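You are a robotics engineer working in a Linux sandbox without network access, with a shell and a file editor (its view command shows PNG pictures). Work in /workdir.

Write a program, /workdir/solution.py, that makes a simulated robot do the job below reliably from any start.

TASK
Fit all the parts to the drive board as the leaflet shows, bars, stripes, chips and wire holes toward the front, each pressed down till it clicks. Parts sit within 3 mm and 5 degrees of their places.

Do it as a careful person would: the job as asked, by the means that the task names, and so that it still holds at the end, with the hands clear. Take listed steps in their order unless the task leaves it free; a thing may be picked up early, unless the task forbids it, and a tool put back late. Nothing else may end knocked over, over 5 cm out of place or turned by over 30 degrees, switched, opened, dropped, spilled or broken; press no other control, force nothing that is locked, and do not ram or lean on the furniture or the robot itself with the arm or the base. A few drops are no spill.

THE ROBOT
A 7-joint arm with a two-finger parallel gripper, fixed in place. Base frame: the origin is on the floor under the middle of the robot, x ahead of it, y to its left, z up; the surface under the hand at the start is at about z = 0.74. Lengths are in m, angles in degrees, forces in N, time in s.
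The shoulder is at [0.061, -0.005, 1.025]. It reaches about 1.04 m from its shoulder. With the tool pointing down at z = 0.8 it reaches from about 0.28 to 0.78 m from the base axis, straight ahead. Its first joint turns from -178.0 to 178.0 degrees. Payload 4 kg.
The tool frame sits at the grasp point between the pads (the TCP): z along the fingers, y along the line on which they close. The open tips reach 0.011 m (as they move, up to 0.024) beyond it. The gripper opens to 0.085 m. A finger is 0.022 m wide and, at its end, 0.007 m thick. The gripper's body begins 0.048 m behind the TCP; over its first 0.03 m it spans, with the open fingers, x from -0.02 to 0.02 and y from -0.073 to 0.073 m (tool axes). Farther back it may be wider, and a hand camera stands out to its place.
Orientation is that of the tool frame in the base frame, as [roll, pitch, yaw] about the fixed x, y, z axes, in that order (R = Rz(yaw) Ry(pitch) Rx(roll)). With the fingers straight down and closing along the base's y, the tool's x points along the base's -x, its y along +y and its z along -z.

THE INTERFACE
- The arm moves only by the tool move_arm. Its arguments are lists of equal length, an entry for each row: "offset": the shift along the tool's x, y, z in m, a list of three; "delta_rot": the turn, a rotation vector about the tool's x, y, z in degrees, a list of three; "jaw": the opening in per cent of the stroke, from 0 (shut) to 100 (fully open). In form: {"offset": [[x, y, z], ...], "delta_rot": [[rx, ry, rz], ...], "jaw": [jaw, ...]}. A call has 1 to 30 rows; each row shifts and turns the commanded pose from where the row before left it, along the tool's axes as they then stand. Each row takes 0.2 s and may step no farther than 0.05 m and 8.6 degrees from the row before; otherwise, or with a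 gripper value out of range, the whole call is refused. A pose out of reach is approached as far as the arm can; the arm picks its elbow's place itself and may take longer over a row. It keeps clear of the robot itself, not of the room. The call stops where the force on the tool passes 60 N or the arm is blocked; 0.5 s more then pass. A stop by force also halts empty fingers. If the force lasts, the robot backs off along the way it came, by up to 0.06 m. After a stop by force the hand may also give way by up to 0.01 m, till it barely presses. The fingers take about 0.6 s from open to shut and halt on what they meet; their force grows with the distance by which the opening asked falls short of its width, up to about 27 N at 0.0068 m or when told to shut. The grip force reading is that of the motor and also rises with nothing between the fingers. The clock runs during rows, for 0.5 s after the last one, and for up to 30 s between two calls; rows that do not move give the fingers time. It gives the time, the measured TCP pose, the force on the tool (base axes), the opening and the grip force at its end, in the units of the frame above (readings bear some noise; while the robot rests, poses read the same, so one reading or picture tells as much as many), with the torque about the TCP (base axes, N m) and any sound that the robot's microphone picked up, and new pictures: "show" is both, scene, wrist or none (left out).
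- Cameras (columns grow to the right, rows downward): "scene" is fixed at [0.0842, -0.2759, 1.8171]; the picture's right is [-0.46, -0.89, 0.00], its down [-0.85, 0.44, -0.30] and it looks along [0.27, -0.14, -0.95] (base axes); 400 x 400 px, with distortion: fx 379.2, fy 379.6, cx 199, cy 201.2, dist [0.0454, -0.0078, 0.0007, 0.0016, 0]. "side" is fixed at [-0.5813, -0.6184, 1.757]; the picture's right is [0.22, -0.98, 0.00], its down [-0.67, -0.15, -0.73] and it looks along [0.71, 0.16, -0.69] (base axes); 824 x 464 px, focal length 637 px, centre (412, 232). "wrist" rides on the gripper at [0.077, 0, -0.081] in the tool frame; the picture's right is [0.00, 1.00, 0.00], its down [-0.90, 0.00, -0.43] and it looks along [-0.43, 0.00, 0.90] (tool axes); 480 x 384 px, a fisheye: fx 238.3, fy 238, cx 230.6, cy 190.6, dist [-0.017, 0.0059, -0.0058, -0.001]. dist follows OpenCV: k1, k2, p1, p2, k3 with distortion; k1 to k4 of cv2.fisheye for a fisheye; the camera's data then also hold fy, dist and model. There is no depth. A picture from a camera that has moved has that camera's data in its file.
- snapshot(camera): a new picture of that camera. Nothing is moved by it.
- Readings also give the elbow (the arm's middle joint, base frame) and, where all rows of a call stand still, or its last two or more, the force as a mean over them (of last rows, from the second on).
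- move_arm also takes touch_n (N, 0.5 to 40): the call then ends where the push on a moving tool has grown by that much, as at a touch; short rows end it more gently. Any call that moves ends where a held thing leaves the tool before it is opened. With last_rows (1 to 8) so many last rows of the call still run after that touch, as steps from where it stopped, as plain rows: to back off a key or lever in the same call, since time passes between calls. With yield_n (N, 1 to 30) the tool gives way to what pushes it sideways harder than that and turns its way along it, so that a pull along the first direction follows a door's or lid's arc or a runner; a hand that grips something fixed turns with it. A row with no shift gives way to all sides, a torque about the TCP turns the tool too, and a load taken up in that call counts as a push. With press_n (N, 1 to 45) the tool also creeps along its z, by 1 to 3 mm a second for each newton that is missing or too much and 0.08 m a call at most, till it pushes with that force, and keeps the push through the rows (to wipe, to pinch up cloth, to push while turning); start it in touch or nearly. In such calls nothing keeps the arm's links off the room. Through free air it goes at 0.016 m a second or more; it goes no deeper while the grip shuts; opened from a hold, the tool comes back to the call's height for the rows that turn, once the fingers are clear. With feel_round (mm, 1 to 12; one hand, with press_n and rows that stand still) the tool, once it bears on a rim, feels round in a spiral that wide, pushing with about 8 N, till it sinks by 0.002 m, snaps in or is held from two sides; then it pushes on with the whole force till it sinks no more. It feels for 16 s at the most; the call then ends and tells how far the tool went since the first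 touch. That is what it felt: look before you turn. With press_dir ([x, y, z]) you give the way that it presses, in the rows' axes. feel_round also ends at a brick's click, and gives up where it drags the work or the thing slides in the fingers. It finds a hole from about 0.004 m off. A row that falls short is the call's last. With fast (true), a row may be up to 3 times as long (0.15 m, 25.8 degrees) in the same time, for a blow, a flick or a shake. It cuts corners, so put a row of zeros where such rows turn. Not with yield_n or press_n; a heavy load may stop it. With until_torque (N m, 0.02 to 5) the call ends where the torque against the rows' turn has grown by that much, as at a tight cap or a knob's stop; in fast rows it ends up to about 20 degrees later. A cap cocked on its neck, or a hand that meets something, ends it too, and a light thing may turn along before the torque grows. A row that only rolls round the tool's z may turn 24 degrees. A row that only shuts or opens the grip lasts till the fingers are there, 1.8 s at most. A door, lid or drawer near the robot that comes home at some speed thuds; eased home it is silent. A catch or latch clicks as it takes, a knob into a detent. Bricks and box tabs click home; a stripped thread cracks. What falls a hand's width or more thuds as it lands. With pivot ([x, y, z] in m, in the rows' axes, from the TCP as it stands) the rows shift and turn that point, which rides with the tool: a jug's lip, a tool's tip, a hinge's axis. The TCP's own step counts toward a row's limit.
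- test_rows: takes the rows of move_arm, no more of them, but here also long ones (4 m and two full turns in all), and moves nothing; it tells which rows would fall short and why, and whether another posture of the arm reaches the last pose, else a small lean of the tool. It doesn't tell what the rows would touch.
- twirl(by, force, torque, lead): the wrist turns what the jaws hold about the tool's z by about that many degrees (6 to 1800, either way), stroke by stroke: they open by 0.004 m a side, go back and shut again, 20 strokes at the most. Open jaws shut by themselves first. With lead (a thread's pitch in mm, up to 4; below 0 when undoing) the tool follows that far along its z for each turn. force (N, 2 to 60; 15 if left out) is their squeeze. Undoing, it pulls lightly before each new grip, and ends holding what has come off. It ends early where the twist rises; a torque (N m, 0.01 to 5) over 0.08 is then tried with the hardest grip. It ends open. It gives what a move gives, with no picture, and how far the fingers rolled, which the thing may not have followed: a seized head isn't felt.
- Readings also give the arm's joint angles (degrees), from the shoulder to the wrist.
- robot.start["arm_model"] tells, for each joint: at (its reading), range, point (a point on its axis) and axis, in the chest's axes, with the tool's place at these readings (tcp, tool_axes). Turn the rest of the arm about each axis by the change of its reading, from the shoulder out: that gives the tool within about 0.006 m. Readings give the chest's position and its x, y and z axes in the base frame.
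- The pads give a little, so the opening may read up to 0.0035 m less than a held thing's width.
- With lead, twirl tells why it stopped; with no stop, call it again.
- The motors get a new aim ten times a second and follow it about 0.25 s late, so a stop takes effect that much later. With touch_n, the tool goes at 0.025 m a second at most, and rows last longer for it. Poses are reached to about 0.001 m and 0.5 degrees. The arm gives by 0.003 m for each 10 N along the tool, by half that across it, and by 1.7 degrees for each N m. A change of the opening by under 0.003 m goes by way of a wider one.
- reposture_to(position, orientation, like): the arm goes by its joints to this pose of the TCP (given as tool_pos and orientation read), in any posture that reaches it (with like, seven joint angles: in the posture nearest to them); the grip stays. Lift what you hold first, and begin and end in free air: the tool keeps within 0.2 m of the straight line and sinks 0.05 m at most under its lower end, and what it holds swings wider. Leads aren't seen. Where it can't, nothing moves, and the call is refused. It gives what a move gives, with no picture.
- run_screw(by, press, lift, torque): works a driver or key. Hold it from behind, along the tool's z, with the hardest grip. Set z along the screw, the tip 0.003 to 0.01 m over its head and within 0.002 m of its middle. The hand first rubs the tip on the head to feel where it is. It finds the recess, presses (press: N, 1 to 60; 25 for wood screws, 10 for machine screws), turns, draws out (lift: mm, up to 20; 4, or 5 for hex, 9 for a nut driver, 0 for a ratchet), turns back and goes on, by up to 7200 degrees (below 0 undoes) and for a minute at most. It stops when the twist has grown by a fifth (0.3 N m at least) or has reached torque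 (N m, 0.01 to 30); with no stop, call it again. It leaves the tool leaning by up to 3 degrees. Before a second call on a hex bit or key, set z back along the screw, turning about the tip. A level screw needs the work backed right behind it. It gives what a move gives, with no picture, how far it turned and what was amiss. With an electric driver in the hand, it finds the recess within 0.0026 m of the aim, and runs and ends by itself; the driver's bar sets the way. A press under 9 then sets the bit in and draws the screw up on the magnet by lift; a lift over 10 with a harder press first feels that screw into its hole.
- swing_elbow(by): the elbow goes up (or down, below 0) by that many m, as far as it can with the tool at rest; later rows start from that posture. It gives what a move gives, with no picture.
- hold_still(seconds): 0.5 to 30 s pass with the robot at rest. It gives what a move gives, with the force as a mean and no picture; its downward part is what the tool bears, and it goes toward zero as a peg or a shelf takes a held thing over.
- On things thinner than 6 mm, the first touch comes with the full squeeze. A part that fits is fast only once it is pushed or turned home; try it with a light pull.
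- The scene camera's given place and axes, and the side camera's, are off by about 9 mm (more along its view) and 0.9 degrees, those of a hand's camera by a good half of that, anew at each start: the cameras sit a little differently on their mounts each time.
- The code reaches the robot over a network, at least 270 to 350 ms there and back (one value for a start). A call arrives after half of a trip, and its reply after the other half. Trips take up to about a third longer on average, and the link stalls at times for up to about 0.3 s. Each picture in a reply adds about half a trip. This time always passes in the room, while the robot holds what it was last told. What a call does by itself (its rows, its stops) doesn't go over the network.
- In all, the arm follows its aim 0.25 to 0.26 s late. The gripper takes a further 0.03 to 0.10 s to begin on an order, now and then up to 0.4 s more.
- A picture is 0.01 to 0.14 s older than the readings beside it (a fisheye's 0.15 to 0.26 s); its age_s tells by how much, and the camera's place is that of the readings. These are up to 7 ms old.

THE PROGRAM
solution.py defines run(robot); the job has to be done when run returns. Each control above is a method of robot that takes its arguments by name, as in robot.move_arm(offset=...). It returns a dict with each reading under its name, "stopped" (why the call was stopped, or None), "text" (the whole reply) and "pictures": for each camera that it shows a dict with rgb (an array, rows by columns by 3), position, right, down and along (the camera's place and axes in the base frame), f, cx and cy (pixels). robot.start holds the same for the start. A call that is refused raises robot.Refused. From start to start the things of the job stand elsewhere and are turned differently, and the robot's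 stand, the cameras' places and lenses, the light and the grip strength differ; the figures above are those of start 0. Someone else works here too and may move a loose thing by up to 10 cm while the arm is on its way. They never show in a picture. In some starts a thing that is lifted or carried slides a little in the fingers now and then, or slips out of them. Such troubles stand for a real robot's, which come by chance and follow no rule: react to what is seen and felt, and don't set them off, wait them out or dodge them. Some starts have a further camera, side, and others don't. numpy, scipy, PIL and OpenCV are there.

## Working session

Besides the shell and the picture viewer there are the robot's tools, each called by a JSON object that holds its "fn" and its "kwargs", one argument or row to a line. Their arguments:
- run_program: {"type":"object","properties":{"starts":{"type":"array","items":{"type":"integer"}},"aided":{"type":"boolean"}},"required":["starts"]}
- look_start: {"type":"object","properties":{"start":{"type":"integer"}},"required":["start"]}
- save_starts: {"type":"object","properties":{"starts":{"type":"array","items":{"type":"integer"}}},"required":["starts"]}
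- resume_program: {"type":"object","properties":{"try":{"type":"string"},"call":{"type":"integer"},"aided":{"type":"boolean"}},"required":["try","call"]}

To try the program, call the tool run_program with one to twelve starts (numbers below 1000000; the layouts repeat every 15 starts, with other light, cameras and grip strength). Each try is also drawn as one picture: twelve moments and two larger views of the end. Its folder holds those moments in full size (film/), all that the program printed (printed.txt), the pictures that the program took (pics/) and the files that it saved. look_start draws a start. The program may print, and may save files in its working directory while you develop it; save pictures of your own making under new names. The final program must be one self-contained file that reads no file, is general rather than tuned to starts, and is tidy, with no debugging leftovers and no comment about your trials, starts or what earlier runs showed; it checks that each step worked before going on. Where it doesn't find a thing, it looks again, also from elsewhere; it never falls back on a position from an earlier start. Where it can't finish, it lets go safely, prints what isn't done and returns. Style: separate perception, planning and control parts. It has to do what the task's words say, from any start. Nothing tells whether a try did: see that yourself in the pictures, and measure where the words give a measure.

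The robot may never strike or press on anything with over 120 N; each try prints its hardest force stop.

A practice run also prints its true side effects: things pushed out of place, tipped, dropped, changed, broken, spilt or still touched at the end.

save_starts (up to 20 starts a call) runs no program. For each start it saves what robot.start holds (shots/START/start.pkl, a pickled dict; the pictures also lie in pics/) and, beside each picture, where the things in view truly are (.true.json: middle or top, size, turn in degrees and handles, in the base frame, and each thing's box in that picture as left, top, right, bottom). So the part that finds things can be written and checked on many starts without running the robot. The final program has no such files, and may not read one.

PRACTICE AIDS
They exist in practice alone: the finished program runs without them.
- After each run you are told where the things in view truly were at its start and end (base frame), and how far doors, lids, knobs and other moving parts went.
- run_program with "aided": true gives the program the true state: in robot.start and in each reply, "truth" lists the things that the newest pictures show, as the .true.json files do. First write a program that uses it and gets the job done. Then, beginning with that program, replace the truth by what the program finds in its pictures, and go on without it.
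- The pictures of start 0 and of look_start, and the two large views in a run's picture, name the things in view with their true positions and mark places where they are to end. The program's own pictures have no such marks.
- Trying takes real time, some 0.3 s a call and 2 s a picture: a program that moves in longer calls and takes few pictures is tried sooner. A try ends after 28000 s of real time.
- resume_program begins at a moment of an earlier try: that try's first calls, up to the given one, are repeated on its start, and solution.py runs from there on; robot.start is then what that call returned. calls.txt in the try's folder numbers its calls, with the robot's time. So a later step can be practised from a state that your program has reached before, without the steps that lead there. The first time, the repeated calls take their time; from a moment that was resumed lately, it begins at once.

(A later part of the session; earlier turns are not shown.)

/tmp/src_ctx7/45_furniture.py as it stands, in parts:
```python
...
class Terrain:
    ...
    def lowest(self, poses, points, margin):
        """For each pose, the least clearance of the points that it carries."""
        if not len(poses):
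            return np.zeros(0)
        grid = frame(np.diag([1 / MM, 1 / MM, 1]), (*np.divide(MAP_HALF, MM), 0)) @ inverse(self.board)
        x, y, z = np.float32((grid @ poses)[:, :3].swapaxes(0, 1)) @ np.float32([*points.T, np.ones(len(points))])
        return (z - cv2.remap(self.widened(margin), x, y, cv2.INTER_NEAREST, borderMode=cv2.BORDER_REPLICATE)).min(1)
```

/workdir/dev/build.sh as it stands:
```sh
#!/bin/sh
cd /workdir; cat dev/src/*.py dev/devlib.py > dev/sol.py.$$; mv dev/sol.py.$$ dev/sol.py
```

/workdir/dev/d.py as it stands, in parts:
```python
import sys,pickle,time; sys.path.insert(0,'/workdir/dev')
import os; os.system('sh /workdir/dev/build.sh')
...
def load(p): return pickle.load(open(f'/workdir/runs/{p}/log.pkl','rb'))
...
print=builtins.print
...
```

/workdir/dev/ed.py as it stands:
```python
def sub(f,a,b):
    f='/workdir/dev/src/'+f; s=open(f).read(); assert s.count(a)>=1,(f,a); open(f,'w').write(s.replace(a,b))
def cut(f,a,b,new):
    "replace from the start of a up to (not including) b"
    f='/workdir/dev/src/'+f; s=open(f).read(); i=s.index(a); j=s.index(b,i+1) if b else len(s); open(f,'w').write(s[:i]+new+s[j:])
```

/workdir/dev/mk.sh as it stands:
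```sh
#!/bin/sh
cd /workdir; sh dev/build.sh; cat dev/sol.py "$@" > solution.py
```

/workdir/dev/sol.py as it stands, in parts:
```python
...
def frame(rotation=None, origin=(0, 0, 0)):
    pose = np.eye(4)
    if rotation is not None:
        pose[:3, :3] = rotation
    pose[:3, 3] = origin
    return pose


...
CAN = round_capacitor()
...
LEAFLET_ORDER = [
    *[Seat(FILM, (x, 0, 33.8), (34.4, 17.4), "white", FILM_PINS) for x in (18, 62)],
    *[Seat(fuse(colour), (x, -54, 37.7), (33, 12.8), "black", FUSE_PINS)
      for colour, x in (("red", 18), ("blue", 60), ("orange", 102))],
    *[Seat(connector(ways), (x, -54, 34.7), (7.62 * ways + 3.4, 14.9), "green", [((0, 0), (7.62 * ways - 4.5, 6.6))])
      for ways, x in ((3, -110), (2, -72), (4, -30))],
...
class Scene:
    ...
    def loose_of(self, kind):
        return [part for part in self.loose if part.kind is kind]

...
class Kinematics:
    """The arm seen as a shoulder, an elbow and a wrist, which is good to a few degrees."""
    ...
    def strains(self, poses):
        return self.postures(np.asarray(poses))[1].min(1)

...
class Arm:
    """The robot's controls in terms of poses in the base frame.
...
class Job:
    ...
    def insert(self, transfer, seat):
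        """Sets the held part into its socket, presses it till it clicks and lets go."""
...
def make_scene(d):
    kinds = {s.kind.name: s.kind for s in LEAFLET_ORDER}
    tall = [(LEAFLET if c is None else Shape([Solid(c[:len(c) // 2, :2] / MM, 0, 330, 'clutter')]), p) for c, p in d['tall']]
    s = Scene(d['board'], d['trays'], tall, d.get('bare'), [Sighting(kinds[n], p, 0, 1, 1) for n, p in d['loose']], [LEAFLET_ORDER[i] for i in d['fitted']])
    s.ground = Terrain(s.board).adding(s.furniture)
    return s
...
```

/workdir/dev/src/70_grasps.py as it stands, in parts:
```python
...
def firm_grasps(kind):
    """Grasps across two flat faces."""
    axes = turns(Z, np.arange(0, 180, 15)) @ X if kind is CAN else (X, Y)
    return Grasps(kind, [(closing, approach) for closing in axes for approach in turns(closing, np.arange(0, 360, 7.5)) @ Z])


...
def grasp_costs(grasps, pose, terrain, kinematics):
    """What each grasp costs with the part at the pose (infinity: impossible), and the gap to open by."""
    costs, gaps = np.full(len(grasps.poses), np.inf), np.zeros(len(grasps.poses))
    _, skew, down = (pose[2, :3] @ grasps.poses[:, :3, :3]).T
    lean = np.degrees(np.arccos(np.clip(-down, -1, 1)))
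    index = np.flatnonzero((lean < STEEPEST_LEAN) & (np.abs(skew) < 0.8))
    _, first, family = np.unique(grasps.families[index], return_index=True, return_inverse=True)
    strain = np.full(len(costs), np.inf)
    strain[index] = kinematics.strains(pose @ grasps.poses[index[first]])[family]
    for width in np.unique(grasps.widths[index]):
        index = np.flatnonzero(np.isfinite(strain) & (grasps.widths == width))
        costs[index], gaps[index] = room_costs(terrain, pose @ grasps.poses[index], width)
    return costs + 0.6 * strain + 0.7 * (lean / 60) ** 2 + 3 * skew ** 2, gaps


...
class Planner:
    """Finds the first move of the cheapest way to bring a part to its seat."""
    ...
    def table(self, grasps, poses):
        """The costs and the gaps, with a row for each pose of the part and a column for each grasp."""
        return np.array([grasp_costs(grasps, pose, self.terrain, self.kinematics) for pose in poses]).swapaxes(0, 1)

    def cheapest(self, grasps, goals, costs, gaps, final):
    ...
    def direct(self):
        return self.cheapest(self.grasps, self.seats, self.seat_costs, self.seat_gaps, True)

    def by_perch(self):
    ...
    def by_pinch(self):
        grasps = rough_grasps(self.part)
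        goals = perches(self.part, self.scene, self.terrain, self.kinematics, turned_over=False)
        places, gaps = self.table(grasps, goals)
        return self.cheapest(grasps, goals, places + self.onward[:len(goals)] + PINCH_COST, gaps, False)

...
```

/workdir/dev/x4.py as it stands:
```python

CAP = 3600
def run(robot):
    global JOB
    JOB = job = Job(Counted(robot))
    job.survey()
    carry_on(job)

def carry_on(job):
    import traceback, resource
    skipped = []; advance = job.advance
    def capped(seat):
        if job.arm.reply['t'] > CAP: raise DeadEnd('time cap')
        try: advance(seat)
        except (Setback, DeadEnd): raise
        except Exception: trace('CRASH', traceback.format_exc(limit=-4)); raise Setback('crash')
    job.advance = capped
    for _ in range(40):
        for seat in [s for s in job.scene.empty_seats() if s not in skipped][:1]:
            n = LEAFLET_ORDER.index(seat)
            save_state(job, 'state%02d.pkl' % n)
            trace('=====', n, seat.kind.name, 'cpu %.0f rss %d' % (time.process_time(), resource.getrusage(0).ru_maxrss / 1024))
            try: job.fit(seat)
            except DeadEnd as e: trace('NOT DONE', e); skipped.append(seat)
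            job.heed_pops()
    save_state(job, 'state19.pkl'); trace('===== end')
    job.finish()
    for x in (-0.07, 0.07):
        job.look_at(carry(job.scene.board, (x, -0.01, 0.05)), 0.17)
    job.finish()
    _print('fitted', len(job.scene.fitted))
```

{"fn": "run_program", "kwargs": {
  "starts": [0,13]
}}

```text
start 0: the program ran to its end; ended at 522 s after 295 calls; force stops 0; side effects: none; picture: runs/017_start0/film.png
truly, at the start (base frame, m): film capacitor middle [0.183, -0.572, 0.766], turned -72.0 degrees; film capacitor middle [0.365, -0.319, 0.747], turned -63.0 degrees; red fuse middle [0.03, -0.562, 0.744], turned -8.0 degrees; blue fuse middle [0.465, -0.193, 0.744], turned 56.0 degrees; orange fuse middle [0.285, -0.762, 0.744], turned 136.0 degrees; three-way connector middle [0.372, -0.748, 0.752], turned -157.0 degrees; two-way connector middle [0.077, -0.417, 0.752], turned -108.0 degrees; four-way connector middle [0.351, -0.381, 0.76], turned -135.0 degrees; cube relay middle [0.713, -0.093, 0.756], turned 113.0 degrees; cube relay middle [0.268, -0.54, 0.751], turned -34.0 degrees; cube relay middle [0.786, -0.26, 0.756], turned 73.0 degrees; red card middle [0.283, -0.623, 0.774], turned -135.0 degrees; purple card middle [0.638, -0.243, 0.774], turned -135.0 degrees; ring inductor middle [0.321, -0.373, 0.759], turned 50.0 degrees; power module middle [0.718, -0.159, 0.753], turned -44.0 degrees; round capacitor middle [0.552, -0.104, 0.764], turned 15.0 degrees
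truly, at the end (base frame, m): film capacitor middle [0.411, -0.449, 0.784], turned -135.0 degrees; film capacitor middle [0.379, -0.481, 0.783], turned 45.0 degrees; red fuse middle [0.372, -0.411, 0.784], turned -135.0 degrees; blue fuse middle [0.465, -0.193, 0.744], turned 56.0 degrees; orange fuse middle [0.285, -0.762, 0.744], turned 136.0 degrees; three-way connector middle [0.372, -0.748, 0.752], turned -157.0 degrees; two-way connector middle [0.077, -0.417, 0.752], turned -108.0 degrees; four-way connector middle [0.351, -0.381, 0.76], turned -135.0 degrees; cube relay middle [0.713, -0.093, 0.756], turned 113.0 degrees; cube relay middle [0.268, -0.54, 0.751], turned -34.0 degrees; cube relay middle [0.786, -0.26, 0.756], turned 73.0 degrees; red card middle [0.282, -0.623, 0.774], turned -135.0 degrees; purple card middle [0.638, -0.243, 0.774], turned -135.0 degrees; ring inductor middle [0.321, -0.373, 0.759], turned 50.0 degrees; power module middle [0.718, -0.159, 0.753], turned -44.0 degrees; round capacitor middle [0.552, -0.104, 0.764], turned 15.0 degrees
fitted 3

start 13: the program ran to its end; ended at 536 s after 297 calls; force stops 0; side effects: none; picture: runs/017_start13/film.png
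truly, at the start (base frame, m): film capacitor middle [0.448, -0.275, 0.747], turned 24.0 degrees; film capacitor middle [0.442, 0.29, 0.747], turned -12.0 degrees; red fuse middle [0.396, -0.079, 0.744], turned -108.0 degrees; blue fuse middle [0.379, 0.135, 0.744], turned 60.0 degrees; orange fuse middle [0.379, -0.134, 0.744], turned 176.0 degrees; three-way connector middle [0.71, -0.276, 0.752], turned 90.0 degrees; two-way connector middle [0.339, -0.252, 0.752], turned 114.0 degrees; four-way connector middle [0.667, 0.045, 0.756], turned -4.0 degrees; cube relay middle [0.673, 0.342, 0.756], turned 51.0 degrees; cube relay middle [0.56, -0.24, 0.756], turned 146.0 degrees; cube relay middle [0.409, -0.021, 0.756], turned 28.0 degrees; red card middle [0.591, -0.29, 0.774], turned -90.0 degrees; purple card middle [0.573, 0.23, 0.774], turned -90.0 degrees; ring inductor middle [0.559, 0.121, 0.755], turned 37.0 degrees; power module middle [0.525, 0.341, 0.753], turned -42.0 degrees; round capacitor middle [0.726, 0.252, 0.752], turned 86.0 degrees
truly, at the end (base frame, m): film capacitor middle [0.558, -0.122, 0.783], turned -90.0 degrees; film capacitor middle [0.558, -0.078, 0.783], turned -90.0 degrees; red fuse middle [0.396, -0.079, 0.744], turned -108.0 degrees; blue fuse middle [0.379, 0.135, 0.744], turned 60.0 degrees; orange fuse middle [0.379, -0.134, 0.744], turned 176.0 degrees; three-way connector middle [0.71, -0.276, 0.752], turned 90.0 degrees; two-way connector middle [0.339, -0.252, 0.752], turned 114.0 degrees; four-way connector middle [0.667, 0.045, 0.756], turned -4.0 degrees; cube relay middle [0.673, 0.342, 0.756], turned 51.0 degrees; cube relay middle [0.56, -0.24, 0.756], turned 146.0 degrees; cube relay middle [0.409, -0.021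, 0.756], turned 28.0 degrees; red card middle [0.591, -0.29, 0.774], turned -90.0 degrees; purple card middle [0.573, 0.23, 0.774], turned -90.0 degrees; ring inductor middle [0.559, 0.121, 0.755], turned 37.0 degrees; power module middle [0.525, 0.341, 0.753], turned -42.0 degrees; round capacitor middle [0.726, 0.252, 0.752], turned 86.0 degrees
fitted 2
```

```bash
cd /workdir; sed -n 1,200p runs/017_start0/trace.txt | cut -c1-200
```

```text
  38.6 c21 v4 board [ 422.  -436.8  740. ] -135.03 [-4.3  2.3  7.8] [ 0.2  0.  -0.3] 0.87
  94.8 c61 v14 parts 19 of 19 sought ['film capacitor', 'film capacitor', 'red fuse', 'blue fuse']
  94.8 c61 v14 ===== 0 film capacitor cpu 78 rss 280
 130.2 c65 v15 see film capacitor 1 at [264. -72.  32.] tilt 16 col 0.82 edge 0.59 top 1117 front inf moved [ 1.9 -0.1  4.3][  8.7 -12.6  -0.8]
 138.1 c69 v16 see film capacitor 1 at [267. -75.  25.] tilt 0 col 0.81 edge 0.84 top 227 front inf moved [-3.4 -0.2 -6.6][-8.8 13.2  0.1]
 144.4 c73 v17 see film capacitor 2 at [265. -74.  26.] tilt 1 col 0.82 edge 0.75 top 499 front inf moved [1.7 0.5 1.3][ 0.3 -0.8  0.1]
 144.4 c73 v17 plan film capacitor y w15 lean -1>0 gaps 6.0 6.0 cost 0.6 FINAL
 154.3 c78 v18 see film capacitor 3 at [265. -74.  26.] tilt 1 col 0.84 edge 0.73 top 585 front inf moved [ 0.1 -0.   0. ][-0.3 -0.1  0.1]
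 161.0 c82 v18 grasp False [ 0.3  1.1 -0.2][-0.   0.3  0.1] [-0.4 -0.4 -0.8]
 162.7 c83 v18 closed 15.2 15.0 [1.6 0.7 1.6] 27.1
 165.7 c85 v18 lifted 15.2 [ 0.4  1.1 -5.3] []
 177.6 c94 v19 see film capacitor 1 at [267. -75.  33.] tilt 180 flat col 0.83 edge 0.64 top 313 front inf moved [-1.3  0.2  6.9][  54.2 -170.6    0.6]
 185.1 c98 v20 see film capacitor 2 at [267. -75.  26.] tilt 1 col 0.91 edge 0.72 top 1142 front inf moved [ 0.3 -0.2 -7.2][-53.7 171.   -0.9]
 195.2 c103 v21 see film capacitor 3 at [267. -75.  26.] tilt 1 col 0.89 edge 0.73 top 654 front inf moved [-0.  -0.1 -0.1][-0.1  0.3 -0.1]
 201.7 c107 v21 grasp False [-0.   0.5 -0.3][-0.   0.2  0.2] [ 0.3 -0.5  1.1]
 203.4 c108 v21 closed 15.1 15.0 [0.9 0.5 2.8] 26.3
 234.0 c132 v21 lifted 14.6 [ 0.2  0.1 -0. ] []
 235.4 c133 v21 >> Setback: the film capacitor was stuck.
 248.1 c139 v21 put True [ 0.2 -0.6  0.6] [ 0.6 -0.2  0.8]
 259.3 c147 v22 see film capacitor 1 at [-413. -248.    7.] tilt 90 flat col 0.82 edge 0.71 top 292 front inf moved [ 9.2  9.9 -8.7][-66.   61.1  -0.6]
 266.2 c151 v23 see film capacitor 2 at [-413. -248.    7.] tilt 90 flat col 0.83 edge 0.62 top 591 front inf moved [-0. -0. -0.][-0.   0.   0.1]
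 266.2 c151 v23 plan film capacitor x w32 lean -45>45 gaps 6.0 6.0 cost 3.2 FINAL
 273.2 c156 v24 see film capacitor 3 at [-413. -248.    7.] tilt 90 flat col 0.81 edge 0.63 top 291 front inf moved [ 0.1 -0.1  0.1][ 0.  -0.  -0.4]
 279.8 c160 v24 grasp False [-0.3  0.4  0.1][-0.  -0.2 -0.1] [0.1 0.  0.3]
 281.4 c161 v24 closed 31.9 32.0 [-0.   0.3 -0.2] 26.9
 284.4 c163 v24 lifted 31.9 [ 0.2  0.  -0.3] []
 293.5 c168 v25 held0 0.67 [-1.1  0.5  0.1][-0.   0.4 -0. ]
 293.5 c168 v25 held 0.67 [-1.1  0.5  0.1][-0.   0.4 -0. ]
 293.5 c168 v25 board seen [-0.2  0.2  0.5][0. 0. 0.]
 299.2 c171 v25 down True [ 0.3 -0.9  4.1][ 0.2  0.  -0. ] [ 0.8  0.  -0.4] False
 302.6 c172 v25 sound heard: snap
 302.6 c172 v25 pressed 3: it sank and bears again, or is h [-0.7  0.3 -1.8] [-0.3  1.6  8.2] True ['the tool went since the first touch: [-0.0009, 0.0011, -0.0046]', 'heard: snap']
 307.6 c175 v25 left [ 0.8 -0.2 -0.5] True
 308.6 c176 v26 confirm at [17. -1. 44.] tilt 4 col 0.87 edge 0.62 top 11 front inf moved [0.4 1.2 1.3][ 0.8 -4.2  0.7]
 308.6 c176 v26 ===== 1 film capacitor cpu 85 rss 280
 317.1 c181 v27 see film capacitor 1 at [ -43. -125.    7.] tilt 90 flat col 0.74 edge 0.76 top 583 front inf moved [ 0.1 -0.2  0.1][-0.   0.  -0.6]
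 323.2 c185 v28 see film capacitor 2 at [ -43. -125.    7.] tilt 90 flat col 0.75 edge 0.73 top 719 front inf moved [ 0.1  0.  -0.1][ 0.  -0.  -0.1]
 323.2 c185 v28 plan film capacitor x w32 lean -30>60 gaps 6.0 2.5 cost 6.0 FINAL
 333.0 c190 v29 see film capacitor 3 at [ -43. -124.    7.] tilt 90 flat col 0.77 edge 0.74 top 1124 front inf moved [ 0.1 -0.   0.1][-0.   0.   0.3]
 339.7 c194 v29 grasp False [ 0.4 -1.3 -0. ][ 0.1 -0.2  0.3] [-0.4 -0.7 -0.7]
 341.4 c195 v29 closed 31.9 32.0 [ 0.2 -0.3  0.2] 27.2
 344.3 c197 v29 lifted 31.9 [ 0.  -0.1  0. ] []
 353.6 c202 v30 held0 0.76 [-1.3  0.8  0.2][ 0.   0.6 -0. ]
 353.6 c202 v30 held 0.76 [-1.3  0.8  0.2][ 0.   0.6 -0. ]
 353.6 c202 v30 board seen [-0.2  0.2  0.5][0.1 0.  0.1]
 358.4 c205 v30 down True [-0.7 -1.1  5.6][-0.1  0.1  0.1] [0.5 0.4 0.6] False
 364.1 c206 v30 sound heard: snap
 364.1 c206 v30 pressed 3: it sank and bears again, or is h [-0.9 -0.1 -1.4] [-0.3  2.2  8. ] True ['the tool went since the first touch: [0.0, 0.001, -0.0067]', 'heard: snap']
 368.9 c209 v30 left [-0.5  0.5 -1.3] True
 369.9 c210 v31 confirm at [62. -1. 41.] tilt 2 col 0.83 edge 0.72 top 167 front inf moved [-0.4  0.5 -1.4][2.  0.3 0.5]
 369.9 c210 v31 ===== 2 red fuse cpu 87 rss 280
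 379.0 c215 v32 see red fuse 1 at [ 366. -190.    4.] tilt 90 flat col 0.84 edge 0.73 top 2327 front inf moved [ 0.2  0.3 -0.2][-0.   0.  -0.1]
 384.6 c219 v33 see red fuse 2 at [ 366. -190.    4.] tilt 90 flat col 0.79 edge 0.75 top 4962 front inf moved [ 0.  0. -0.][ 0.  -0.  -0.1]
 384.6 c219 v33 plan red fuse x w28 lean -0>0 gaps 6.0 6.0 cost 7.9 
 388.0 c220 v33 unwind [-64.2  61.5  54.   74.  141.  -69.2 -96.4] every row is in reach
 409.5 c228 v34 see red fuse 3 at [ 366. -190.    4.] tilt 90 flat col 0.78 edge 0.79 top 6845 front inf moved [ 0.1  0.  -0. ][-0.  0. -0.]
 416.1 c232 v34 grasp False [-0.5 -0.1  0. ][-0.1 -0.   0.2] [ 1.2 -0.9 -0.5]
 417.7 c233 v34 closed 28.9 28.0 [0.2 0.1 0.6] 27.0
 420.6 c235 v34 lifted 28.9 [-0.1 -0.1  0.2] []
 431.4 c240 v35 held0 0.76 [-0.3 -0.6  0.2][-0.   0.4 -0. ]
 431.4 c240 v35 held 0.76 [-0.3 -0.6  0.2][-0.   0.4 -0. ]
 436.6 c243 v35 put True [-0.6  1.   0.3] [-0.2 -1.   0.9]
 447.2 c251 v36 see red fuse 1 at [-396. -246.    4.] tilt 90 flat col 0.82 edge 0.80 top 2517 front inf moved [-0.  -0.1 -0.4][-0.   0.1  0.1]
 453.9 c255 v37 see red fuse 2 at [-396. -246.    4.] tilt 90 flat col 0.75 edge 0.72 top 4627 front inf moved [-0.2  0.4  0.4][-0.   0.  -0.2]
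 453.9 c255 v37 plan red fuse x w28 lean 60>-30 gaps 6.0 6.0 cost 3.5 FINAL
 463.7 c260 v38 see red fuse 3 at [-396. -246.    4.] tilt 90 flat col 0.76 edge 0.75 top 6432 front inf moved [ 0.  0. -0.][ 0.  -0.  -0.1]
 470.4 c264 v38 grasp False [-0.8  0.9  0.3][0.1 0.  0.1] [-0.4  0.2 -1. ]
 472.0 c265 v38 closed 28.7 28.0 [ 0.  -0.1  0.4] 26.6
 474.9 c267 v38 lifted 28.7 [0.2 0.  0. ] []
 483.8 c272 v39 held0 0.68 [-0.5  0.5 -0.2][ 0.   0.2 -0.1]
 483.8 c272 v39 held 0.68 [-0.5  0.5 -0.2][ 0.   0.2 -0.1]
 483.8 c272 v39 board seen [ 0.4 -0.5  0.7][-0.2  0.   0. ]
 489.5 c275 v39 down True [0.2 0.1 8.9][-0.3 -0.   0.1] [ 1.1 -2.4 -1.3] False
 493.3 c276 v39 sound heard: snap
 493.3 c276 v39 pressed 3: it sank and bears again, or is h [ 1.2 -1.2  0.5] [ 0.4 -2.1  7.9] True ['the tool went since the first touch: [0.0011, -0.0011, -0.0065]', 'heard: snap']
 498.3 c279 v39 left [ 0.8 -0.1 -0.5] True
 499.4 c280 v40 confirm at [ 18. -56.  43.] tilt 2 col 0.54 edge 0.72 top 1771 front inf moved [-1.3  1.6 -0. ][ 1.5  1.3 -0.7]
 499.4 c280 v40 ===== 3 blue fuse cpu 90 rss 280
 499.4 c280 v40 NOT DONE time cap
 499.4 c280 v40 ===== 4 orange fuse cpu 90 rss 280
 499.4 c280 v40 NOT DONE time cap
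 499.4 c280 v40 ===== 5 3-way connector cpu 90 rss 280
 499.4 c280 v40 NOT DONE time cap
 499.4 c280 v40 ===== 6 2-way connector cpu 90 rss 280
 499.4 c280 v40 NOT DONE time cap
 499.4 c280 v40 ===== 7 4-way connector cpu 90 rss 280
 499.4 c280 v40 NOT DONE time cap
 499.4 c280 v40 ===== 8 relay cpu 90 rss 280
 499.4 c280 v40 NOT DONE time cap
 499.4 c280 v40 ===== 9 relay cpu 90 rss 280
 499.4 c280 v40 NOT DONE time cap
 499.4 c280 v40 ===== 10 relay cpu 90 rss 280
 499.4 c280 v40 NOT DONE time cap
 499.4 c280 v40 ===== 11 red card cpu 90 rss 280
 499.4 c280 v40 NOT DONE time cap
 499.4 c280 v40 ===== 12 purple card cpu 90 rss 280
 499.4 c280 v40 NOT DONE time cap
 499.4 c280 v40 ===== 13 ring inductor cpu 90 rss 280
 499.4 c280 v40 NOT DONE time cap
 499.4 c280 v40 ===== 14 power module cpu 90 rss 280
 499.4 c280 v40 NOT DONE time cap
 499.4 c280 v40 ===== 15 heat sink cpu 90 rss 280
 499.4 c280 v40 NOT DONE time cap
 499.4 c280 v40 ===== 16 round capacitor cpu 90 rss 280
 499.4 c280 v40 NOT DONE time cap
 499.4 c280 v40 ===== 17 round capacitor cpu 90 rss 280
 499.4 c280 v40 NOT DONE time cap
 499.4 c280 v40 ===== 18 transformer cpu 90 rss 280
 499.4 c280 v40 NOT DONE time cap
 499.4 c280 v40 ===== end
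```

```bash
cd /workdir; sed -n 1,200p runs/017_start13/trace.txt | cut -c1-200
```

```text
   3.7 c1 v-1 unwind [125.1 -21.5 117.2  93.9  19.5  76.7 169.2] 
  61.7 c27 v4 board [558.6 -60.6 740. ] -90.04 [-2.1  1.8  8.4] [ 0.1 -0.1  0.2] 0.88
 119.3 c67 v14 parts 19 of 19 sought ['film capacitor', 'film capacitor', 'red fuse', 'blue fuse']
 119.3 c67 v14 ===== 0 film capacitor cpu 74 rss 278
 160.1 c72 v15 see film capacitor 1 at [-350. -117.    7.] tilt 90 flat col 0.86 edge 0.47 top 417 front inf moved [-0.3  0.3 -0.9][-0.8  2.8  0.9]
 168.2 c76 v16 see film capacitor 2 at [-350. -117.    7.] tilt 90 flat col 0.83 edge 0.55 top 825 front inf moved [ 0.   0.1 -0.2][ 0.   0.  -0.2]
 168.2 c76 v16 plan film capacitor x w32 lean 52>-38 gaps 2.0 6.0 cost 6.6 FINAL
 171.9 c83 v16 unwind [ 20.9  61.4 -45.6  74.1  43.4  82.5  -4.3] would fall short: row 13, 14, 15, 16, 17 (row 13: joint 6, 7 at its end (1 is at the shoulder); short by 0.005 m and 12.0 degrees; ano
 187.0 c93 v16 >> Setback: the arm finds no way to its goal.
 199.2 c98 v17 see film capacitor 1 at [-350. -117.    7.] tilt 90 flat col 0.91 edge 0.73 top 182 front inf moved [-0.3 -0.   0.1][-0.   0.   0.6]
 206.8 c102 v18 see film capacitor 2 at [-350. -117.    7.] tilt 90 flat col 0.79 edge 0.72 top 305 front inf moved [-0.  -0.  -0.1][ 0.  -0.   0.1]
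 206.8 c102 v18 plan film capacitor x w32 lean -52>38 gaps 2.5 4.0 cost 6.6 FINAL
 209.8 c109 v18 unwind [ 29.6  54.5 -14.5  72.2  11.4  74.7  -8.1] would fall short: row 15, 16, 17, 18, 19, 20, 21, 22, 23, 24, 25 (row 15: joint 6, 7 at its end (1 is at the shoulder); short by 0.00
 219.0 c119 v18 >> Setback: the arm finds no way to its goal.
 230.9 c124 v19 see film capacitor 1 at [-350. -117.    7.] tilt 90 flat col 0.86 edge 0.77 top 429 front inf moved [ 0.3 -0.4  0.1][-0.   0.   0.1]
 238.6 c128 v20 see film capacitor 2 at [-350. -117.    8.] tilt 90 flat col 0.75 edge 0.71 top 758 front inf moved [-0.1  0.3  0.2][ 0. -0. -0.]
 238.6 c128 v20 plan film capacitor x w32 lean 0>-0 gaps 6.0 6.0 cost 6.8 
 249.2 c133 v21 see film capacitor 3 at [-350. -117.    8.] tilt 90 flat col 0.77 edge 0.75 top 968 front inf moved [-0.  0. -0.][-0.   0.  -0.1]
 256.6 c137 v21 grasp True [-0.1  0.1 -1.4][-0.   0.  -0.3] [-0.4 -0.9  0.3]
 259.5 c139 v21 closed 32.0 32.0 [ 0.3 -0.1  0.2] 32.3
 262.4 c141 v21 lifted 32.0 [-0.  -0.  -0.1] []
 273.3 c146 v22 held0 0.64 [ 0.9 -0.8  0.1][ 0.1 -0.3  0.1]
 273.3 c146 v22 held 0.64 [ 0.9 -0.8  0.1][ 0.1 -0.3  0.1]
 279.3 c149 v22 put True [ 0.6  0.  -0.5] [ 0.3 -0.2  0.5]
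 291.4 c157 v23 see film capacitor 1 at [ 321. -225.    7.] tilt 90 flat col 0.88 edge 0.77 top 432 front inf moved [-0.2 -0.2  0.4][-0.1  0.1  0.7]
 298.8 c161 v24 see film capacitor 2 at [ 321. -225.    7.] tilt 90 flat col 0.87 edge 0.75 top 1015 front inf moved [-0.  0. -0.][-0.  0. -0.]
 298.8 c161 v24 plan film capacitor x w32 lean 60>-30 gaps 6.0 6.0 cost 2.7 FINAL
 308.4 c166 v25 see film capacitor 1 at [ 325. -232.  -23.] tilt 65 col -0.38 edge 0.00 top 26 front inf moved [ -6.5  -3.5 -30.8][-64.1  43.2 -95.9]
 328.2 c179 v28 parts 19 of 19 sought ['film capacitor']
 328.2 c179 v28 >> Setback: the film capacitor is not where it was.
 335.1 c183 v29 see film capacitor 1 at [ 387. -226.    7.] tilt 90 flat col 0.87 edge 0.82 top 648 front inf moved [-0.1  0.2  0.2][-0.   0.  -0.9]
 342.7 c187 v30 see film capacitor 2 at [ 387. -226.    7.] tilt 90 flat col 0.86 edge 0.74 top 895 front inf moved [ 0.1 -0.1  0.1][ 0.  -0.   0.4]
 342.7 c187 v30 plan film capacitor x w32 lean -53>38 gaps 6.0 6.0 cost 4.5 FINAL
 351.1 c192 v31 see film capacitor 3 at [ 387. -226.    7.] tilt 90 flat col 0.82 edge 0.69 top 850 front inf moved [ 0.   0.  -0.1][-0.   0.   0.1]
 357.7 c196 v31 grasp False [-0.5  0.1  0.8][-0.1 -0.   0.1] [ 0.   0.4 -0.2]
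 359.3 c197 v31 closed 32.0 32.0 [-0.1  0.1 -0.2] 32.8
 362.3 c199 v31 lifted 32.0 [ 0.2 -0.1 -0.2] []
 371.9 c204 v32 held0 0.67 [0.1 0.8 0.2][ 0.   0.2 -0.1]
 371.9 c204 v32 held 0.67 [0.1 0.8 0.2][ 0.   0.2 -0.1]
 371.9 c204 v32 board seen [-0.3  0.   0.8][0.1 0.1 0. ]
 377.8 c207 v32 down True [-0.2 -0.5  4.8][ 0.1 -0.1 -0.1] [1.1 0.3 0.5] False
 381.0 c208 v32 sound heard: snap
 381.0 c208 v32 pressed 3: it sank and bears again, or is h [-1.1  0.  -1.1] [-3.1 -0.3  7.8] True ['the tool went since the first touch: [-0.0007, 0.0005, -0.004]', 'heard: snap']
 386.1 c211 v32 left [-0.8  0.4 -0.1] True
 387.2 c212 v33 confirm at [18. -0. 41.] tilt 2 col 0.87 edge 0.85 top 43 front inf moved [-0.5  0.3 -1.1][ 0.9 -2.1  0.1]
 387.2 c212 v33 ===== 1 film capacitor cpu 91 rss 278
 387.2 c212 v33 unwind [   9.    36.    32.7  136.8 -136.7   38.6  145.6] every row is in reach
 403.6 c221 v34 see film capacitor 1 at [ 216. -110.    7.] tilt 90 flat col 0.71 edge 0.69 top 670 front inf moved [ 0.1  0.3 -0.3][-0.   0.  -0.4]
 411.2 c225 v35 see film capacitor 2 at [ 216. -110.    8.] tilt 90 flat col 0.76 edge 0.69 top 1007 front inf moved [0.1 0.2 0.1][ 0.  -0.   0.4]
 411.2 c225 v35 plan film capacitor x w32 lean -0>0 gaps 4.0 6.0 cost 10.0 
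 421.0 c230 v36 see film capacitor 3 at [ 216. -110.    7.] tilt 90 flat col 0.78 edge 0.73 top 1344 front inf moved [ 0.1 -0.  -0.1][-0.  0. -0.]
 427.9 c234 v36 grasp False [-0.7 -0.2 -0.1][-0.2  0.  -0.3] [-0.8 -0.1  0.6]
 429.6 c235 v36 closed 31.9 32.0 [-0.1  0.2 -0.2] 32.9
 432.6 c237 v36 lifted 31.9 [-0.1  0.   0. ] []
 440.5 c242 v37 held0 0.78 [-1.   1.2  0.6][-0.  -0.2  0. ]
 440.5 c242 v37 held 0.78 [-1.   1.2  0.6][-0.  -0.2  0. ]
 446.0 c245 v37 put True [-0.4 -0.2 -0.1] [-0.8  0.4 -0.7]
 456.8 c253 v38 see film capacitor 1 at [ 325. -231.    7.] tilt 90 flat col 0.84 edge 0.78 top 151 front inf moved [ 0.3  0.6 -0. ][ 0.1 -0.3 -0.3]
 464.4 c257 v39 see film capacitor 2 at [ 325. -231.    7.] tilt 90 flat col 0.80 edge 0.75 top 461 front inf moved [0.  0.1 0.1][-0.   0.  -0.1]
 464.4 c257 v39 plan film capacitor x w32 lean 60>-30 gaps 6.0 2.5 cost 4.6 FINAL
 474.0 c262 v40 see film capacitor 3 at [ 325. -231.    7.] tilt 90 flat col 0.81 edge 0.80 top 740 front inf moved [-0.   0.1 -0.1][ 0.  -0.   0.1]
 480.9 c266 v40 grasp False [-0.1 -0.1 -0.8][0.  0.1 0.1] [0.7 0.  0.5]
 482.9 c267 v40 closed 32.1 32.0 [-0.1  0.1  1.3] 33.0
 485.9 c269 v40 lifted 32.1 [-0.1  0.1 -0.1] []
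 496.1 c274 v41 held0 0.83 [0.5 0.9 0.2][0.  0.1 0. ]
 496.1 c274 v41 held 0.83 [0.5 0.9 0.2][0.  0.1 0. ]
 496.1 c274 v41 board seen [0.6 0.1 0.6][ 0.1 -0.1 -0.1]
 501.1 c277 v41 down True [ 0.4 -0.1  6.6][-0.   0.1  0.1] [-0.1 -0.2  0.9] False
 506.6 c278 v41 sound heard: snap
 506.6 c278 v41 pressed 3: it sank and bears again, or is h [-0.4 -0.6 -0.4] [0.  0.3 7.9] True ['the tool went since the first touch: [-0.0012, -0.0005, -0.0068]', 'heard: snap']
 511.8 c281 v41 left [ 0.2 -0.4 -0.3] True
 512.8 c282 v42 confirm at [63.  0. 43.] tilt 0 col 0.85 edge 0.81 top 323 front inf moved [ 0.5 -0.6  0.6][-0.4  0.2  0.6]
 512.8 c282 v42 ===== 2 red fuse cpu 95 rss 278
 512.8 c282 v42 NOT DONE time cap
 512.8 c282 v42 ===== 3 blue fuse cpu 95 rss 278
 512.8 c282 v42 NOT DONE time cap
 512.8 c282 v42 ===== 4 orange fuse cpu 95 rss 278
 512.8 c282 v42 NOT DONE time cap
 512.8 c282 v42 ===== 5 3-way connector cpu 95 rss 278
 512.8 c282 v42 NOT DONE time cap
 512.8 c282 v42 ===== 6 2-way connector cpu 95 rss 278
 512.8 c282 v42 NOT DONE time cap
 512.8 c282 v42 ===== 7 4-way connector cpu 95 rss 278
 512.8 c282 v42 NOT DONE time cap
 512.8 c282 v42 ===== 8 relay cpu 95 rss 278
 512.8 c282 v42 NOT DONE time cap
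 512.8 c282 v42 ===== 9 relay cpu 95 rss 278
 512.8 c282 v42 NOT DONE time cap
 512.8 c282 v42 ===== 10 relay cpu 95 rss 278
 512.8 c282 v42 NOT DONE time cap
 512.8 c282 v42 ===== 11 red card cpu 95 rss 278
 512.8 c282 v42 NOT DONE time cap
 512.8 c282 v42 ===== 12 purple card cpu 95 rss 278
 512.8 c282 v42 NOT DONE time cap
 512.8 c282 v42 ===== 13 ring inductor cpu 95 rss 278
 512.8 c282 v42 NOT DONE time cap
 512.8 c282 v42 ===== 14 power module cpu 95 rss 278
 512.8 c282 v42 NOT DONE time cap
 512.8 c282 v42 ===== 15 heat sink cpu 95 rss 278
 512.8 c282 v42 NOT DONE time cap
 512.8 c282 v42 ===== 16 round capacitor cpu 95 rss 278
 512.8 c282 v42 NOT DONE time cap
 512.8 c282 v42 ===== 17 round capacitor cpu 95 rss 278
 512.8 c282 v42 NOT DONE time cap
 512.8 c282 v42 ===== 18 transformer cpu 95 rss 278
 512.8 c282 v42 NOT DONE time cap
 512.8 c282 v42 ===== end
```

```bash
cd /workdir; sed -n 76,120p runs/017_start13/replies.txt | sed -E 's/\| (wrist_torque|gripper_force|grip_width|force|mean force)[^|]*//g; s/stops so far.*//; s/([0-9]\.[0-9]{2})[0-9]+/\1/g; s/would fall short: row ([0-9]+)[0-9, ]*/short \1.. /; s/\(1 is at the shoulder\)//' | cut -c1-290
```

```text
76 move_arm {'offset': 1, 'delta_rot': 1, 'jaw': 1, 'show': 'wrist'} t: 168.2 | tool_pos: [0.44, 0.29, 0.79] | orientation: [179.9, 20.0, 66.8] | joint angles: [20.9, 61.4, -45.6, 74.1, 43.4, 82.5, -4.3]
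77 move_arm {'offset': 3, 'delta_rot': 3, 'jaw': 3} t: 171.9 | tool_pos: [0.44, 0.29, 0.79] | orientation: [179.9, 20.0, 66.8] | joint angles: [20.9, 61.4, -45.6, 74.1, 43.4, 82.5, -4.3]
78 test_rows {'offset': 16, 'delta_rot': 16, 'jaw': 16} short 13.. (row 13: joint 6 at its end ; short by 0.01 m and 4.0 degrees; another posture of the arm reaches the last pose)
79 test_rows {'offset': 16, 'delta_rot': 16, 'jaw': 16} short 13.. (row 13: joint 6 at its end ; short by 0.01 m and 8.0 degrees; another posture of the arm reaches the last pose)
80 test_rows {'offset': 16, 'delta_rot': 16, 'jaw': 16} short 12.. (row 12: joint 6 at its end ; short by 0.00 m and 3.0 degrees; another posture of the arm reaches the last pose)
81 test_rows {'offset': 17, 'delta_rot': 17, 'jaw': 17} short 14.. (row 14: joint 6, 7 at its end ; short by 0.04 m and 14.0 degrees; another posture of the arm reaches the last pose)
82 test_rows {'offset': 17, 'delta_rot': 17, 'jaw': 17} short 13.. (row 13: joint 6, 7 at its end ; short by 0.00 m and 4.0 degrees; another posture of the arm reaches the last pose)
83 test_rows {'offset': 17, 'delta_rot': 17, 'jaw': 17} short 13.. (row 13: joint 6, 7 at its end ; short by 0.00 m and 12.0 degrees; another posture of the arm reaches the last pose)
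84 test_rows {'offset': 13, 'delta_rot': 13, 'jaw': 13} every row is in reach
85 move_arm {'offset': 11, 'delta_rot': 11, 'jaw': 11} t: 177.7 | tool_pos: [0.32, 0.18, 1.00] | orientation: [179.8, 20.0, 66.8] | joint angles: [3.6, 29.5, -59.2, 93.6, 26.2, 92.2, -0.9]
86 move_arm {'offset': 1, 'delta_rot': 1, 'jaw': 1} t: 178.8 | tool_pos: [0.32, 0.18, 1.00] | orientation: [179.9, 20.0, 66.8] | joint angles: [3.7, 29.5, -59.2, 93.6, 26.1, 92.2, -1.0]
87 reposture_to {'position': [0.26, 0.09, 1.01], 'orientation': [179.99, -52.49, -102.24], 'like': [79.58, 30.20, 38.92, 105.20, 12.63, 93.28, -143.81]} t: 187.0 | tool_pos: [0.26, 0.09, 1.00] | orientation: [179.9, -52.6, -102.2] | joint angles: [79.5, 29.1, 38.8, 106.1, 13.3, 93.4, -144.
88 test_rows {'offset': 21, 'delta_rot': 21, 'jaw': 21} short 18.. (row 18: joint 6 at its end ; short by 0.02 m and 0.0 degrees; another posture of the arm reaches the last pose)
89 test_rows {'offset': 17, 'delta_rot': 17, 'jaw': 17} short 14.. (row 14: joint 6 at its end ; short by 0.02 m and 0.0 degrees; another posture of the arm reaches the last pose)
90 test_rows {'offset': 15, 'delta_rot': 15, 'jaw': 15} short 13.. (row 13: joint 6 at its end ; short by 0.02 m and 0.0 degrees; another posture of the arm reaches the last pose)
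91 test_rows {'offset': 20, 'delta_rot': 20, 'jaw': 20} short 17.. (row 17: joint 6, 7 at its end ; short by 0.04 m and 18.0 degrees; another posture of the arm reaches the last pose)
92 test_rows {'offset': 20, 'delta_rot': 20, 'jaw': 20} short 17.. (row 17: joint 6, 7 at its end ; short by 0.04 m and 23.0 degrees; another posture of the arm reaches the last pose)
93 test_rows {'offset': 20, 'delta_rot': 20, 'jaw': 20} short 16.. (row 16: joint 6, 7 at its end ; short by 0.00 m and 7.0 degrees; another posture of the arm reaches the last pose)
94 test_rows {'offset': 16, 'delta_rot': 16, 'jaw': 16} every row is in reach
95 move_arm {'offset': 14, 'delta_rot': 14, 'jaw': 14} t: 194.9 | tool_pos: [0.43, 0.30, 0.81] | orientation: [-179.8, -10.2, -82.9] | joint angles: [58.3, 44.2, 23.0, 90.3, -8.9, 53.9, -117.9]
96 move_arm {'offset': 1, 'delta_rot': 1, 'jaw': 1} t: 196.1 | tool_pos: [0.43, 0.30, 0.79] | orientation: [-179.9, -10.3, -82.9] | joint angles: [58.0, 46.0, 22.5, 91.1, -9.5, 51.4, -117.7]
97 move_arm {'offset': 3, 'delta_rot': 3, 'jaw': 3} t: 198.0 | tool_pos: [0.43, 0.30, 0.79] | orientation: [-179.9, -10.1, -83.0] | joint angles: [57.9, 46.0, 22.5, 90.9, -9.6, 51.5, -117.6]
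98 move_arm {'offset': 1, 'delta_rot': 1, 'jaw': 1, 'show': 'wrist'} t: 199.2 | tool_pos: [0.43, 0.30, 0.79] | orientation: [-179.9, -10.1, -83.0] | joint angles: [57.9, 46.0, 22.5, 90.9, -9.6, 51.5, -117.6]
99 test_rows {'offset': 21, 'delta_rot': 21, 'jaw': 21} every row is in reach
100 move_arm {'offset': 19, 'delta_rot': 19, 'jaw': 19} t: 204.6 | tool_pos: [0.44, 0.29, 0.80] | orientation: [179.8, 20.0, 37.2] | joint angles: [29.6, 54.6, -14.6, 72.2, 11.4, 74.8, -8.0]
101 move_arm {'offset': 1, 'delta_rot': 1, 'jaw': 1} t: 205.6 | tool_pos: [0.44, 0.29, 0.80] | orientation: [179.8, 19.9, 37.1] | joint angles: [29.6, 54.5, -14.5, 72.2, 11.4, 74.7, -8.1]
102 move_arm {'offset': 1, 'delta_rot': 1, 'jaw': 1, 'show': 'wrist'} t: 206.8 | tool_pos: [0.44, 0.29, 0.80] | orientation: [179.8, 19.9, 37.1] | joint angles: [29.6, 54.5, -14.5, 72.2, 11.4, 74.7, -8.1]
103 move_arm {'offset': 3, 'delta_rot': 3, 'jaw': 3} t: 209.8 | tool_pos: [0.44, 0.29, 0.80] | orientation: [179.8, 19.9, 37.1] | joint angles: [29.6, 54.5, -14.5, 72.2, 11.4, 74.7, -8.1]
104 test_rows {'offset': 12, 'delta_rot': 12, 'jaw': 12} short 9.. (row 9: joint 6 at its end ; short by 0.00 m and 5.0 degrees; another posture of the arm reaches the last pose)
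105 test_rows {'offset': 12, 'delta_rot': 12, 'jaw': 12} short 9.. (row 9: joint 6 at its end ; short by 0.01 m and 2.0 degrees; another posture of the arm reaches the last pose)
106 test_rows {'offset': 17, 'delta_rot': 17, 'jaw': 17} short 14.. (row 14: joint 6 at its end ; short by 0.01 m and 1.0 degrees; another posture of the arm reaches the last pose)
107 test_rows {'offset': 25, 'delta_rot': 25, 'jaw': 25} short 17.. (row 17: joint 6, 7 at its end ; short by 0.01 m and 9.0 degrees; another posture of the arm reaches the last pose)
108 test_rows {'offset': 25, 'delta_rot': 25, 'jaw': 25} short 16.. (row 16: joint 6, 7 at its end ; short by 0.00 m and 6.0 degrees; another posture of the arm reaches the last pose)
109 test_rows {'offset': 25, 'delta_rot': 25, 'jaw': 25} short 15.. (row 15: joint 6, 7 at its end ; short by 0.00 m and 5.0 degrees; another posture of the arm reaches the last pose)
110 test_rows {'offset': 13, 'delta_rot': 13, 'jaw': 13} every row is in reach
111 move_arm {'offset': 11, 'delta_rot': 11, 'jaw': 11} t: 215.5 | tool_pos: [0.31, 0.18, 1.01] | orientation: [179.8, 19.9, 37.1] | joint angles: [23.3, 19.3, -18.5, 94.6, 4.7, 87.0, -5.7]
112 move_arm {'offset': 1, 'delta_rot': 1, 'jaw': 1} t: 216.6 | tool_pos: [0.31, 0.18, 1.01] | orientation: [179.8, 19.9, 37.1] | joint angles: [23.3, 19.4, -18.5, 94.5, 4.7, 87.0, -5.7]
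113 reposture_to {'position': [0.26, 0.09, 1.01], 'orientation': [179.99, 52.49, 78.42], 'like': [52.73, 25.65, 0.0, 105.20, 20.33, 98.19, 19.34]} t: 219.0 | tool_pos: [0.26, 0.09, 1.00] | orientation: [-179.7, 52.4, 78.5] | joint angles: [53.1, 25.7, 0.9, 105.1, 20.2, 98.0, 20.0]
114 test_rows {'offset': 21, 'delta_rot': 21, 'jaw': 21} short 18.. (row 18: joint 6 at its end ; short by 0.01 m and 0.0 degrees; another posture of the arm reaches the last pose)
115 test_rows {'offset': 16, 'delta_rot': 16, 'jaw': 16} short 13.. (row 13: joint 6 at its end ; short by 0.02 m and 0.0 degrees; another posture of the arm reaches the last pose)
116 test_rows {'offset': 15, 'delta_rot': 15, 'jaw': 15} short 13.. (row 13: joint 6 at its end ; short by 0.01 m and 0.0 degrees; another posture of the arm reaches the last pose)
117 test_rows {'offset': 20, 'delta_rot': 20, 'jaw': 20} short 12.. (row 12: joint 6, 7 at its end ; short by 0.04 m and 24.0 degrees; another posture of the arm reaches the last pose)
118 test_rows {'offset': 20, 'delta_rot': 20, 'jaw': 20} short 11.. (row 11: joint 6, 7 at its end ; short by 0.02 m and 22.0 degrees; another posture of the arm reaches the last pose)
119 test_rows {'offset': 20, 'delta_rot': 20, 'jaw': 20} short 10.. (row 10: joint 6, 7 at its end ; short by 0.01 m and 18.0 degrees; another posture of the arm reaches the last pose)
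120 test_rows {'offset': 15, 'delta_rot': 15, 'jaw': 15} every row is in reach
```

```bash
cd /workdir; cat dev/p1.py; python3 - <<'E'
import sys; sys.path.insert(0,'/workdir/dev')
from ed import *
sub('70_grasps.py','''    strain[index] = kinematics.strains(pose @ grasps.poses[index[first]])[family]
''','''    tools = pose @ grasps.poses[index[first]]
    strain[index] = np.maximum(kinematics.strains(tools), kinematics.strains(frame(None, 0.06 * Z) @ tools))[family]
''')
sub('45_furniture.py','''        if not len(poses):
            return np.zeros(0)
''','''        if not len(poses):
            return np.zeros(0)
        if len(poses) > 400:
            return np.hstack([self.lowest(half, points, margin) for half in np.array_split(poses, 2)])
''')
E
sh dev/build.sh; cd dev; cat > m2.py <<'E'
from d import *
import tracemalloc
run='014_start8'
S=pickle.load(open(f'/workdir/runs/{run}/state00.pkl','rb')); sc=make_scene(S); kin=Kinematics(S['start'])
tracemalloc.start()
def peak(n): print(n,[int(x/1e6) for x in tracemalloc.get_traced_memory()]); tracemalloc.reset_peak()
firm_grasps(CAN); peak('firm')
seat=LEAFLET_ORDER[16]
for p in sc.loose_of(CAN):
    P=Planner(sc,kin,p,seat); peak('init'); P.direct(); peak('direct'); P.by_perch(); peak('perch'); P.by_pinch(); peak('pinch')
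E
OMP_NUM_THREADS=1 python3 m2.py 2>&1 | tail -12 | cut -c1-150
```

```text
from d import *
from multiprocessing import Pool
def lean(T): return angle_between(T[:3,2],-Z)*(1 if T[2,0]>0 else -1)
def one(i):
    sc,K,V=scene_of(i); out=[]; t00=time.time(); moves=0
    for seat in LEAFLET_ORDER:
        cands=[p for p in sc.loose if p.kind is seat.kind]
        if not cands: sc.fitted.append(seat); continue
        t=min((Planner(sc,K,p,seat).best() for p in cands),key=lambda t:t.cost); p=t.part
        at=np.round(carry(inverse(sc.board),p.middle)*1000).astype(int); tilt=angle_between(p.pose[:3,2],Z)
        s='%s t%.0f %s'%(seat.kind.name[:9],tilt,at[:2])
        n=0; c0=t.cost
        while np.isfinite(t.cost) and n<4:
            s+=' [%s %.0f>%.0f c%.1f]'%('R%.0f'%(t.width*1000) if t.rough else 'xyz'[np.abs(t.grasp[:3,1]).argmax()],lean(p.pose@t.grasp),lean(t.goal@t.grasp),t.cost); n+=1
            if t.final: break
            p.pose=t.goal; t=Planner(sc,K,p,seat).best()
        if not np.isfinite(t.cost): s+=' NONE'
        if n>2 or c0>9.5 or len(sys.argv)>1: out.append(s)
        sc.loose.remove(p); sc.fitted.append(seat); moves+=n
    print(i,'%.0fs'%(time.time()-t00),moves,'\n   '.join(out),flush=True)
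if __name__=='__main__':
    t0=time.time()
    print([(k.name[:6],len(firm_grasps(k).poses)) for k in KINDS.values()],time.time()-t0)
    if len(sys.argv)>1: one(int(sys.argv[1]))
    else: Pool(2).map(one,range(15),1)
firm [11, 57]
init [45, 47]
direct [45, 60]
perch [54, 195]
pinch [54, 82]
init [45, 89]
direct [45, 60]
perch [54, 195]
pinch [54, 81]
```

```bash
cd /workdir; python3 - <<'E'
import sys; sys.path.insert(0,'/workdir/dev')
from ed import *
sub('70_grasps.py','''        return np.array([grasp_costs(grasps, pose, self.terrain, self.kinematics) for pose in poses]).swapaxes(0, 1)
''','''        return np.stack([np.float32(grasp_costs(grasps, pose, self.terrain, self.kinematics)) for pose in poses], 1)
''')
E
sh dev/build.sh; cd dev;  OMP_NUM_THREADS=1 python3 m2.py 2>&1 | tail -4 | cut -c1-150; OMP_NUM_THREADS=1 timeout 560 python3 p1.py 2>&1 | tail -120 | cut -c1-130 | grep -v -E "^   .*c(9|10|11)\.[0-9]\] \[[^]]*\]$" | grep -E "^[0-9]|NONE|\].*\].*\]"
```

```text
init [45, 89]
direct [45, 60]
perch [53, 159]
pinch [53, 81]
1 6s 23 blue fuse t90 [-424 -175] [x -0>-0 c9.5] [x -45>45 c5.6]
0 9s 23 orange fu t90 [327 133] [R22 -30>-30 c14.1] [x -45>45 c5.4]
3 9s 22 orange fu t90 [189  42] NONE
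4 15s 25 blue fuse t90 [-322  246] [R35 -30>-30 c14.7] [x -45>45 c5.7]
   relay t90 [247 169] [x -45>-45 c10.7] [x 45>-45 c5.3] [y 0>0 c0.6]
2 30s 26 red fuse t90 [327 132] [R34 15>15 c12.9] [x 60>-30 c4.4]
   relay t90 [-287  173] [x 22>22 c9.2] [x 45>-45 c5.2] [y 0>0 c0.6]
   round cap t90 [101 125] [x 11>11 c10.3] [x -31>60 c6.1] [y 0>0 c0.8]
6 9s 25 blue fuse t90 [-329  234] [R35 45>45 c14.7] [x -45>45 c5.7]
   orange fu t93 [-11 -99] [R23 0>-24 c13.7] [x 60>-30 c5.6]
5 12s 25 film capa t83 [180   7] [R42 -0>11 c12.6] [x -45>45 c4.9]
7 8s 25 orange fu t89 [ 281 -232] [x -8>-7 c9.6] [x 60>-30 c5.4]
8 7s 24 blue fuse t90 [-434  213] [R23 60>60 c15.9] [x -45>45 c5.7]
9 11s 23 blue fuse t90 [-289  143] [x 15>15 c10.2] [x 60>-30 c5.6]
10 12s 21 
11 11s 23 film capa t90 [399   3] NONE
   red fuse t86 [167 -29] [R23 -15>-37 c13.0] [x 60>-30 c4.2]
12 11s 26 
13 15s 23 film capa t90 [ 216 -110] [x 0>0 c10.1] [x 60>-30 c4.7]
14 15s 26 blue fuse t104 [-150   98] [x 26>38 c12.3] [x 60>-30 c5.6]
   relay t90 [ 192 -119] [x 0>-0 c9.0] [x -45>45 c5.2] [y 0>0 c0.6]
```

```bash
cd /workdir
sed -i 's/^CAP = 3600/CAP = 3400/' dev/x4.py; sh dev/mk.sh dev/x4.py; python3 -c "import solution"; free -m | head -2; df -h /workdir | tail -1
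```

```text
               total        used        free      shared  buff/cache   available
Mem:            3984         356        3537          13         320        3628
/dev/vda        252G  3.8G   78G   5% /
```

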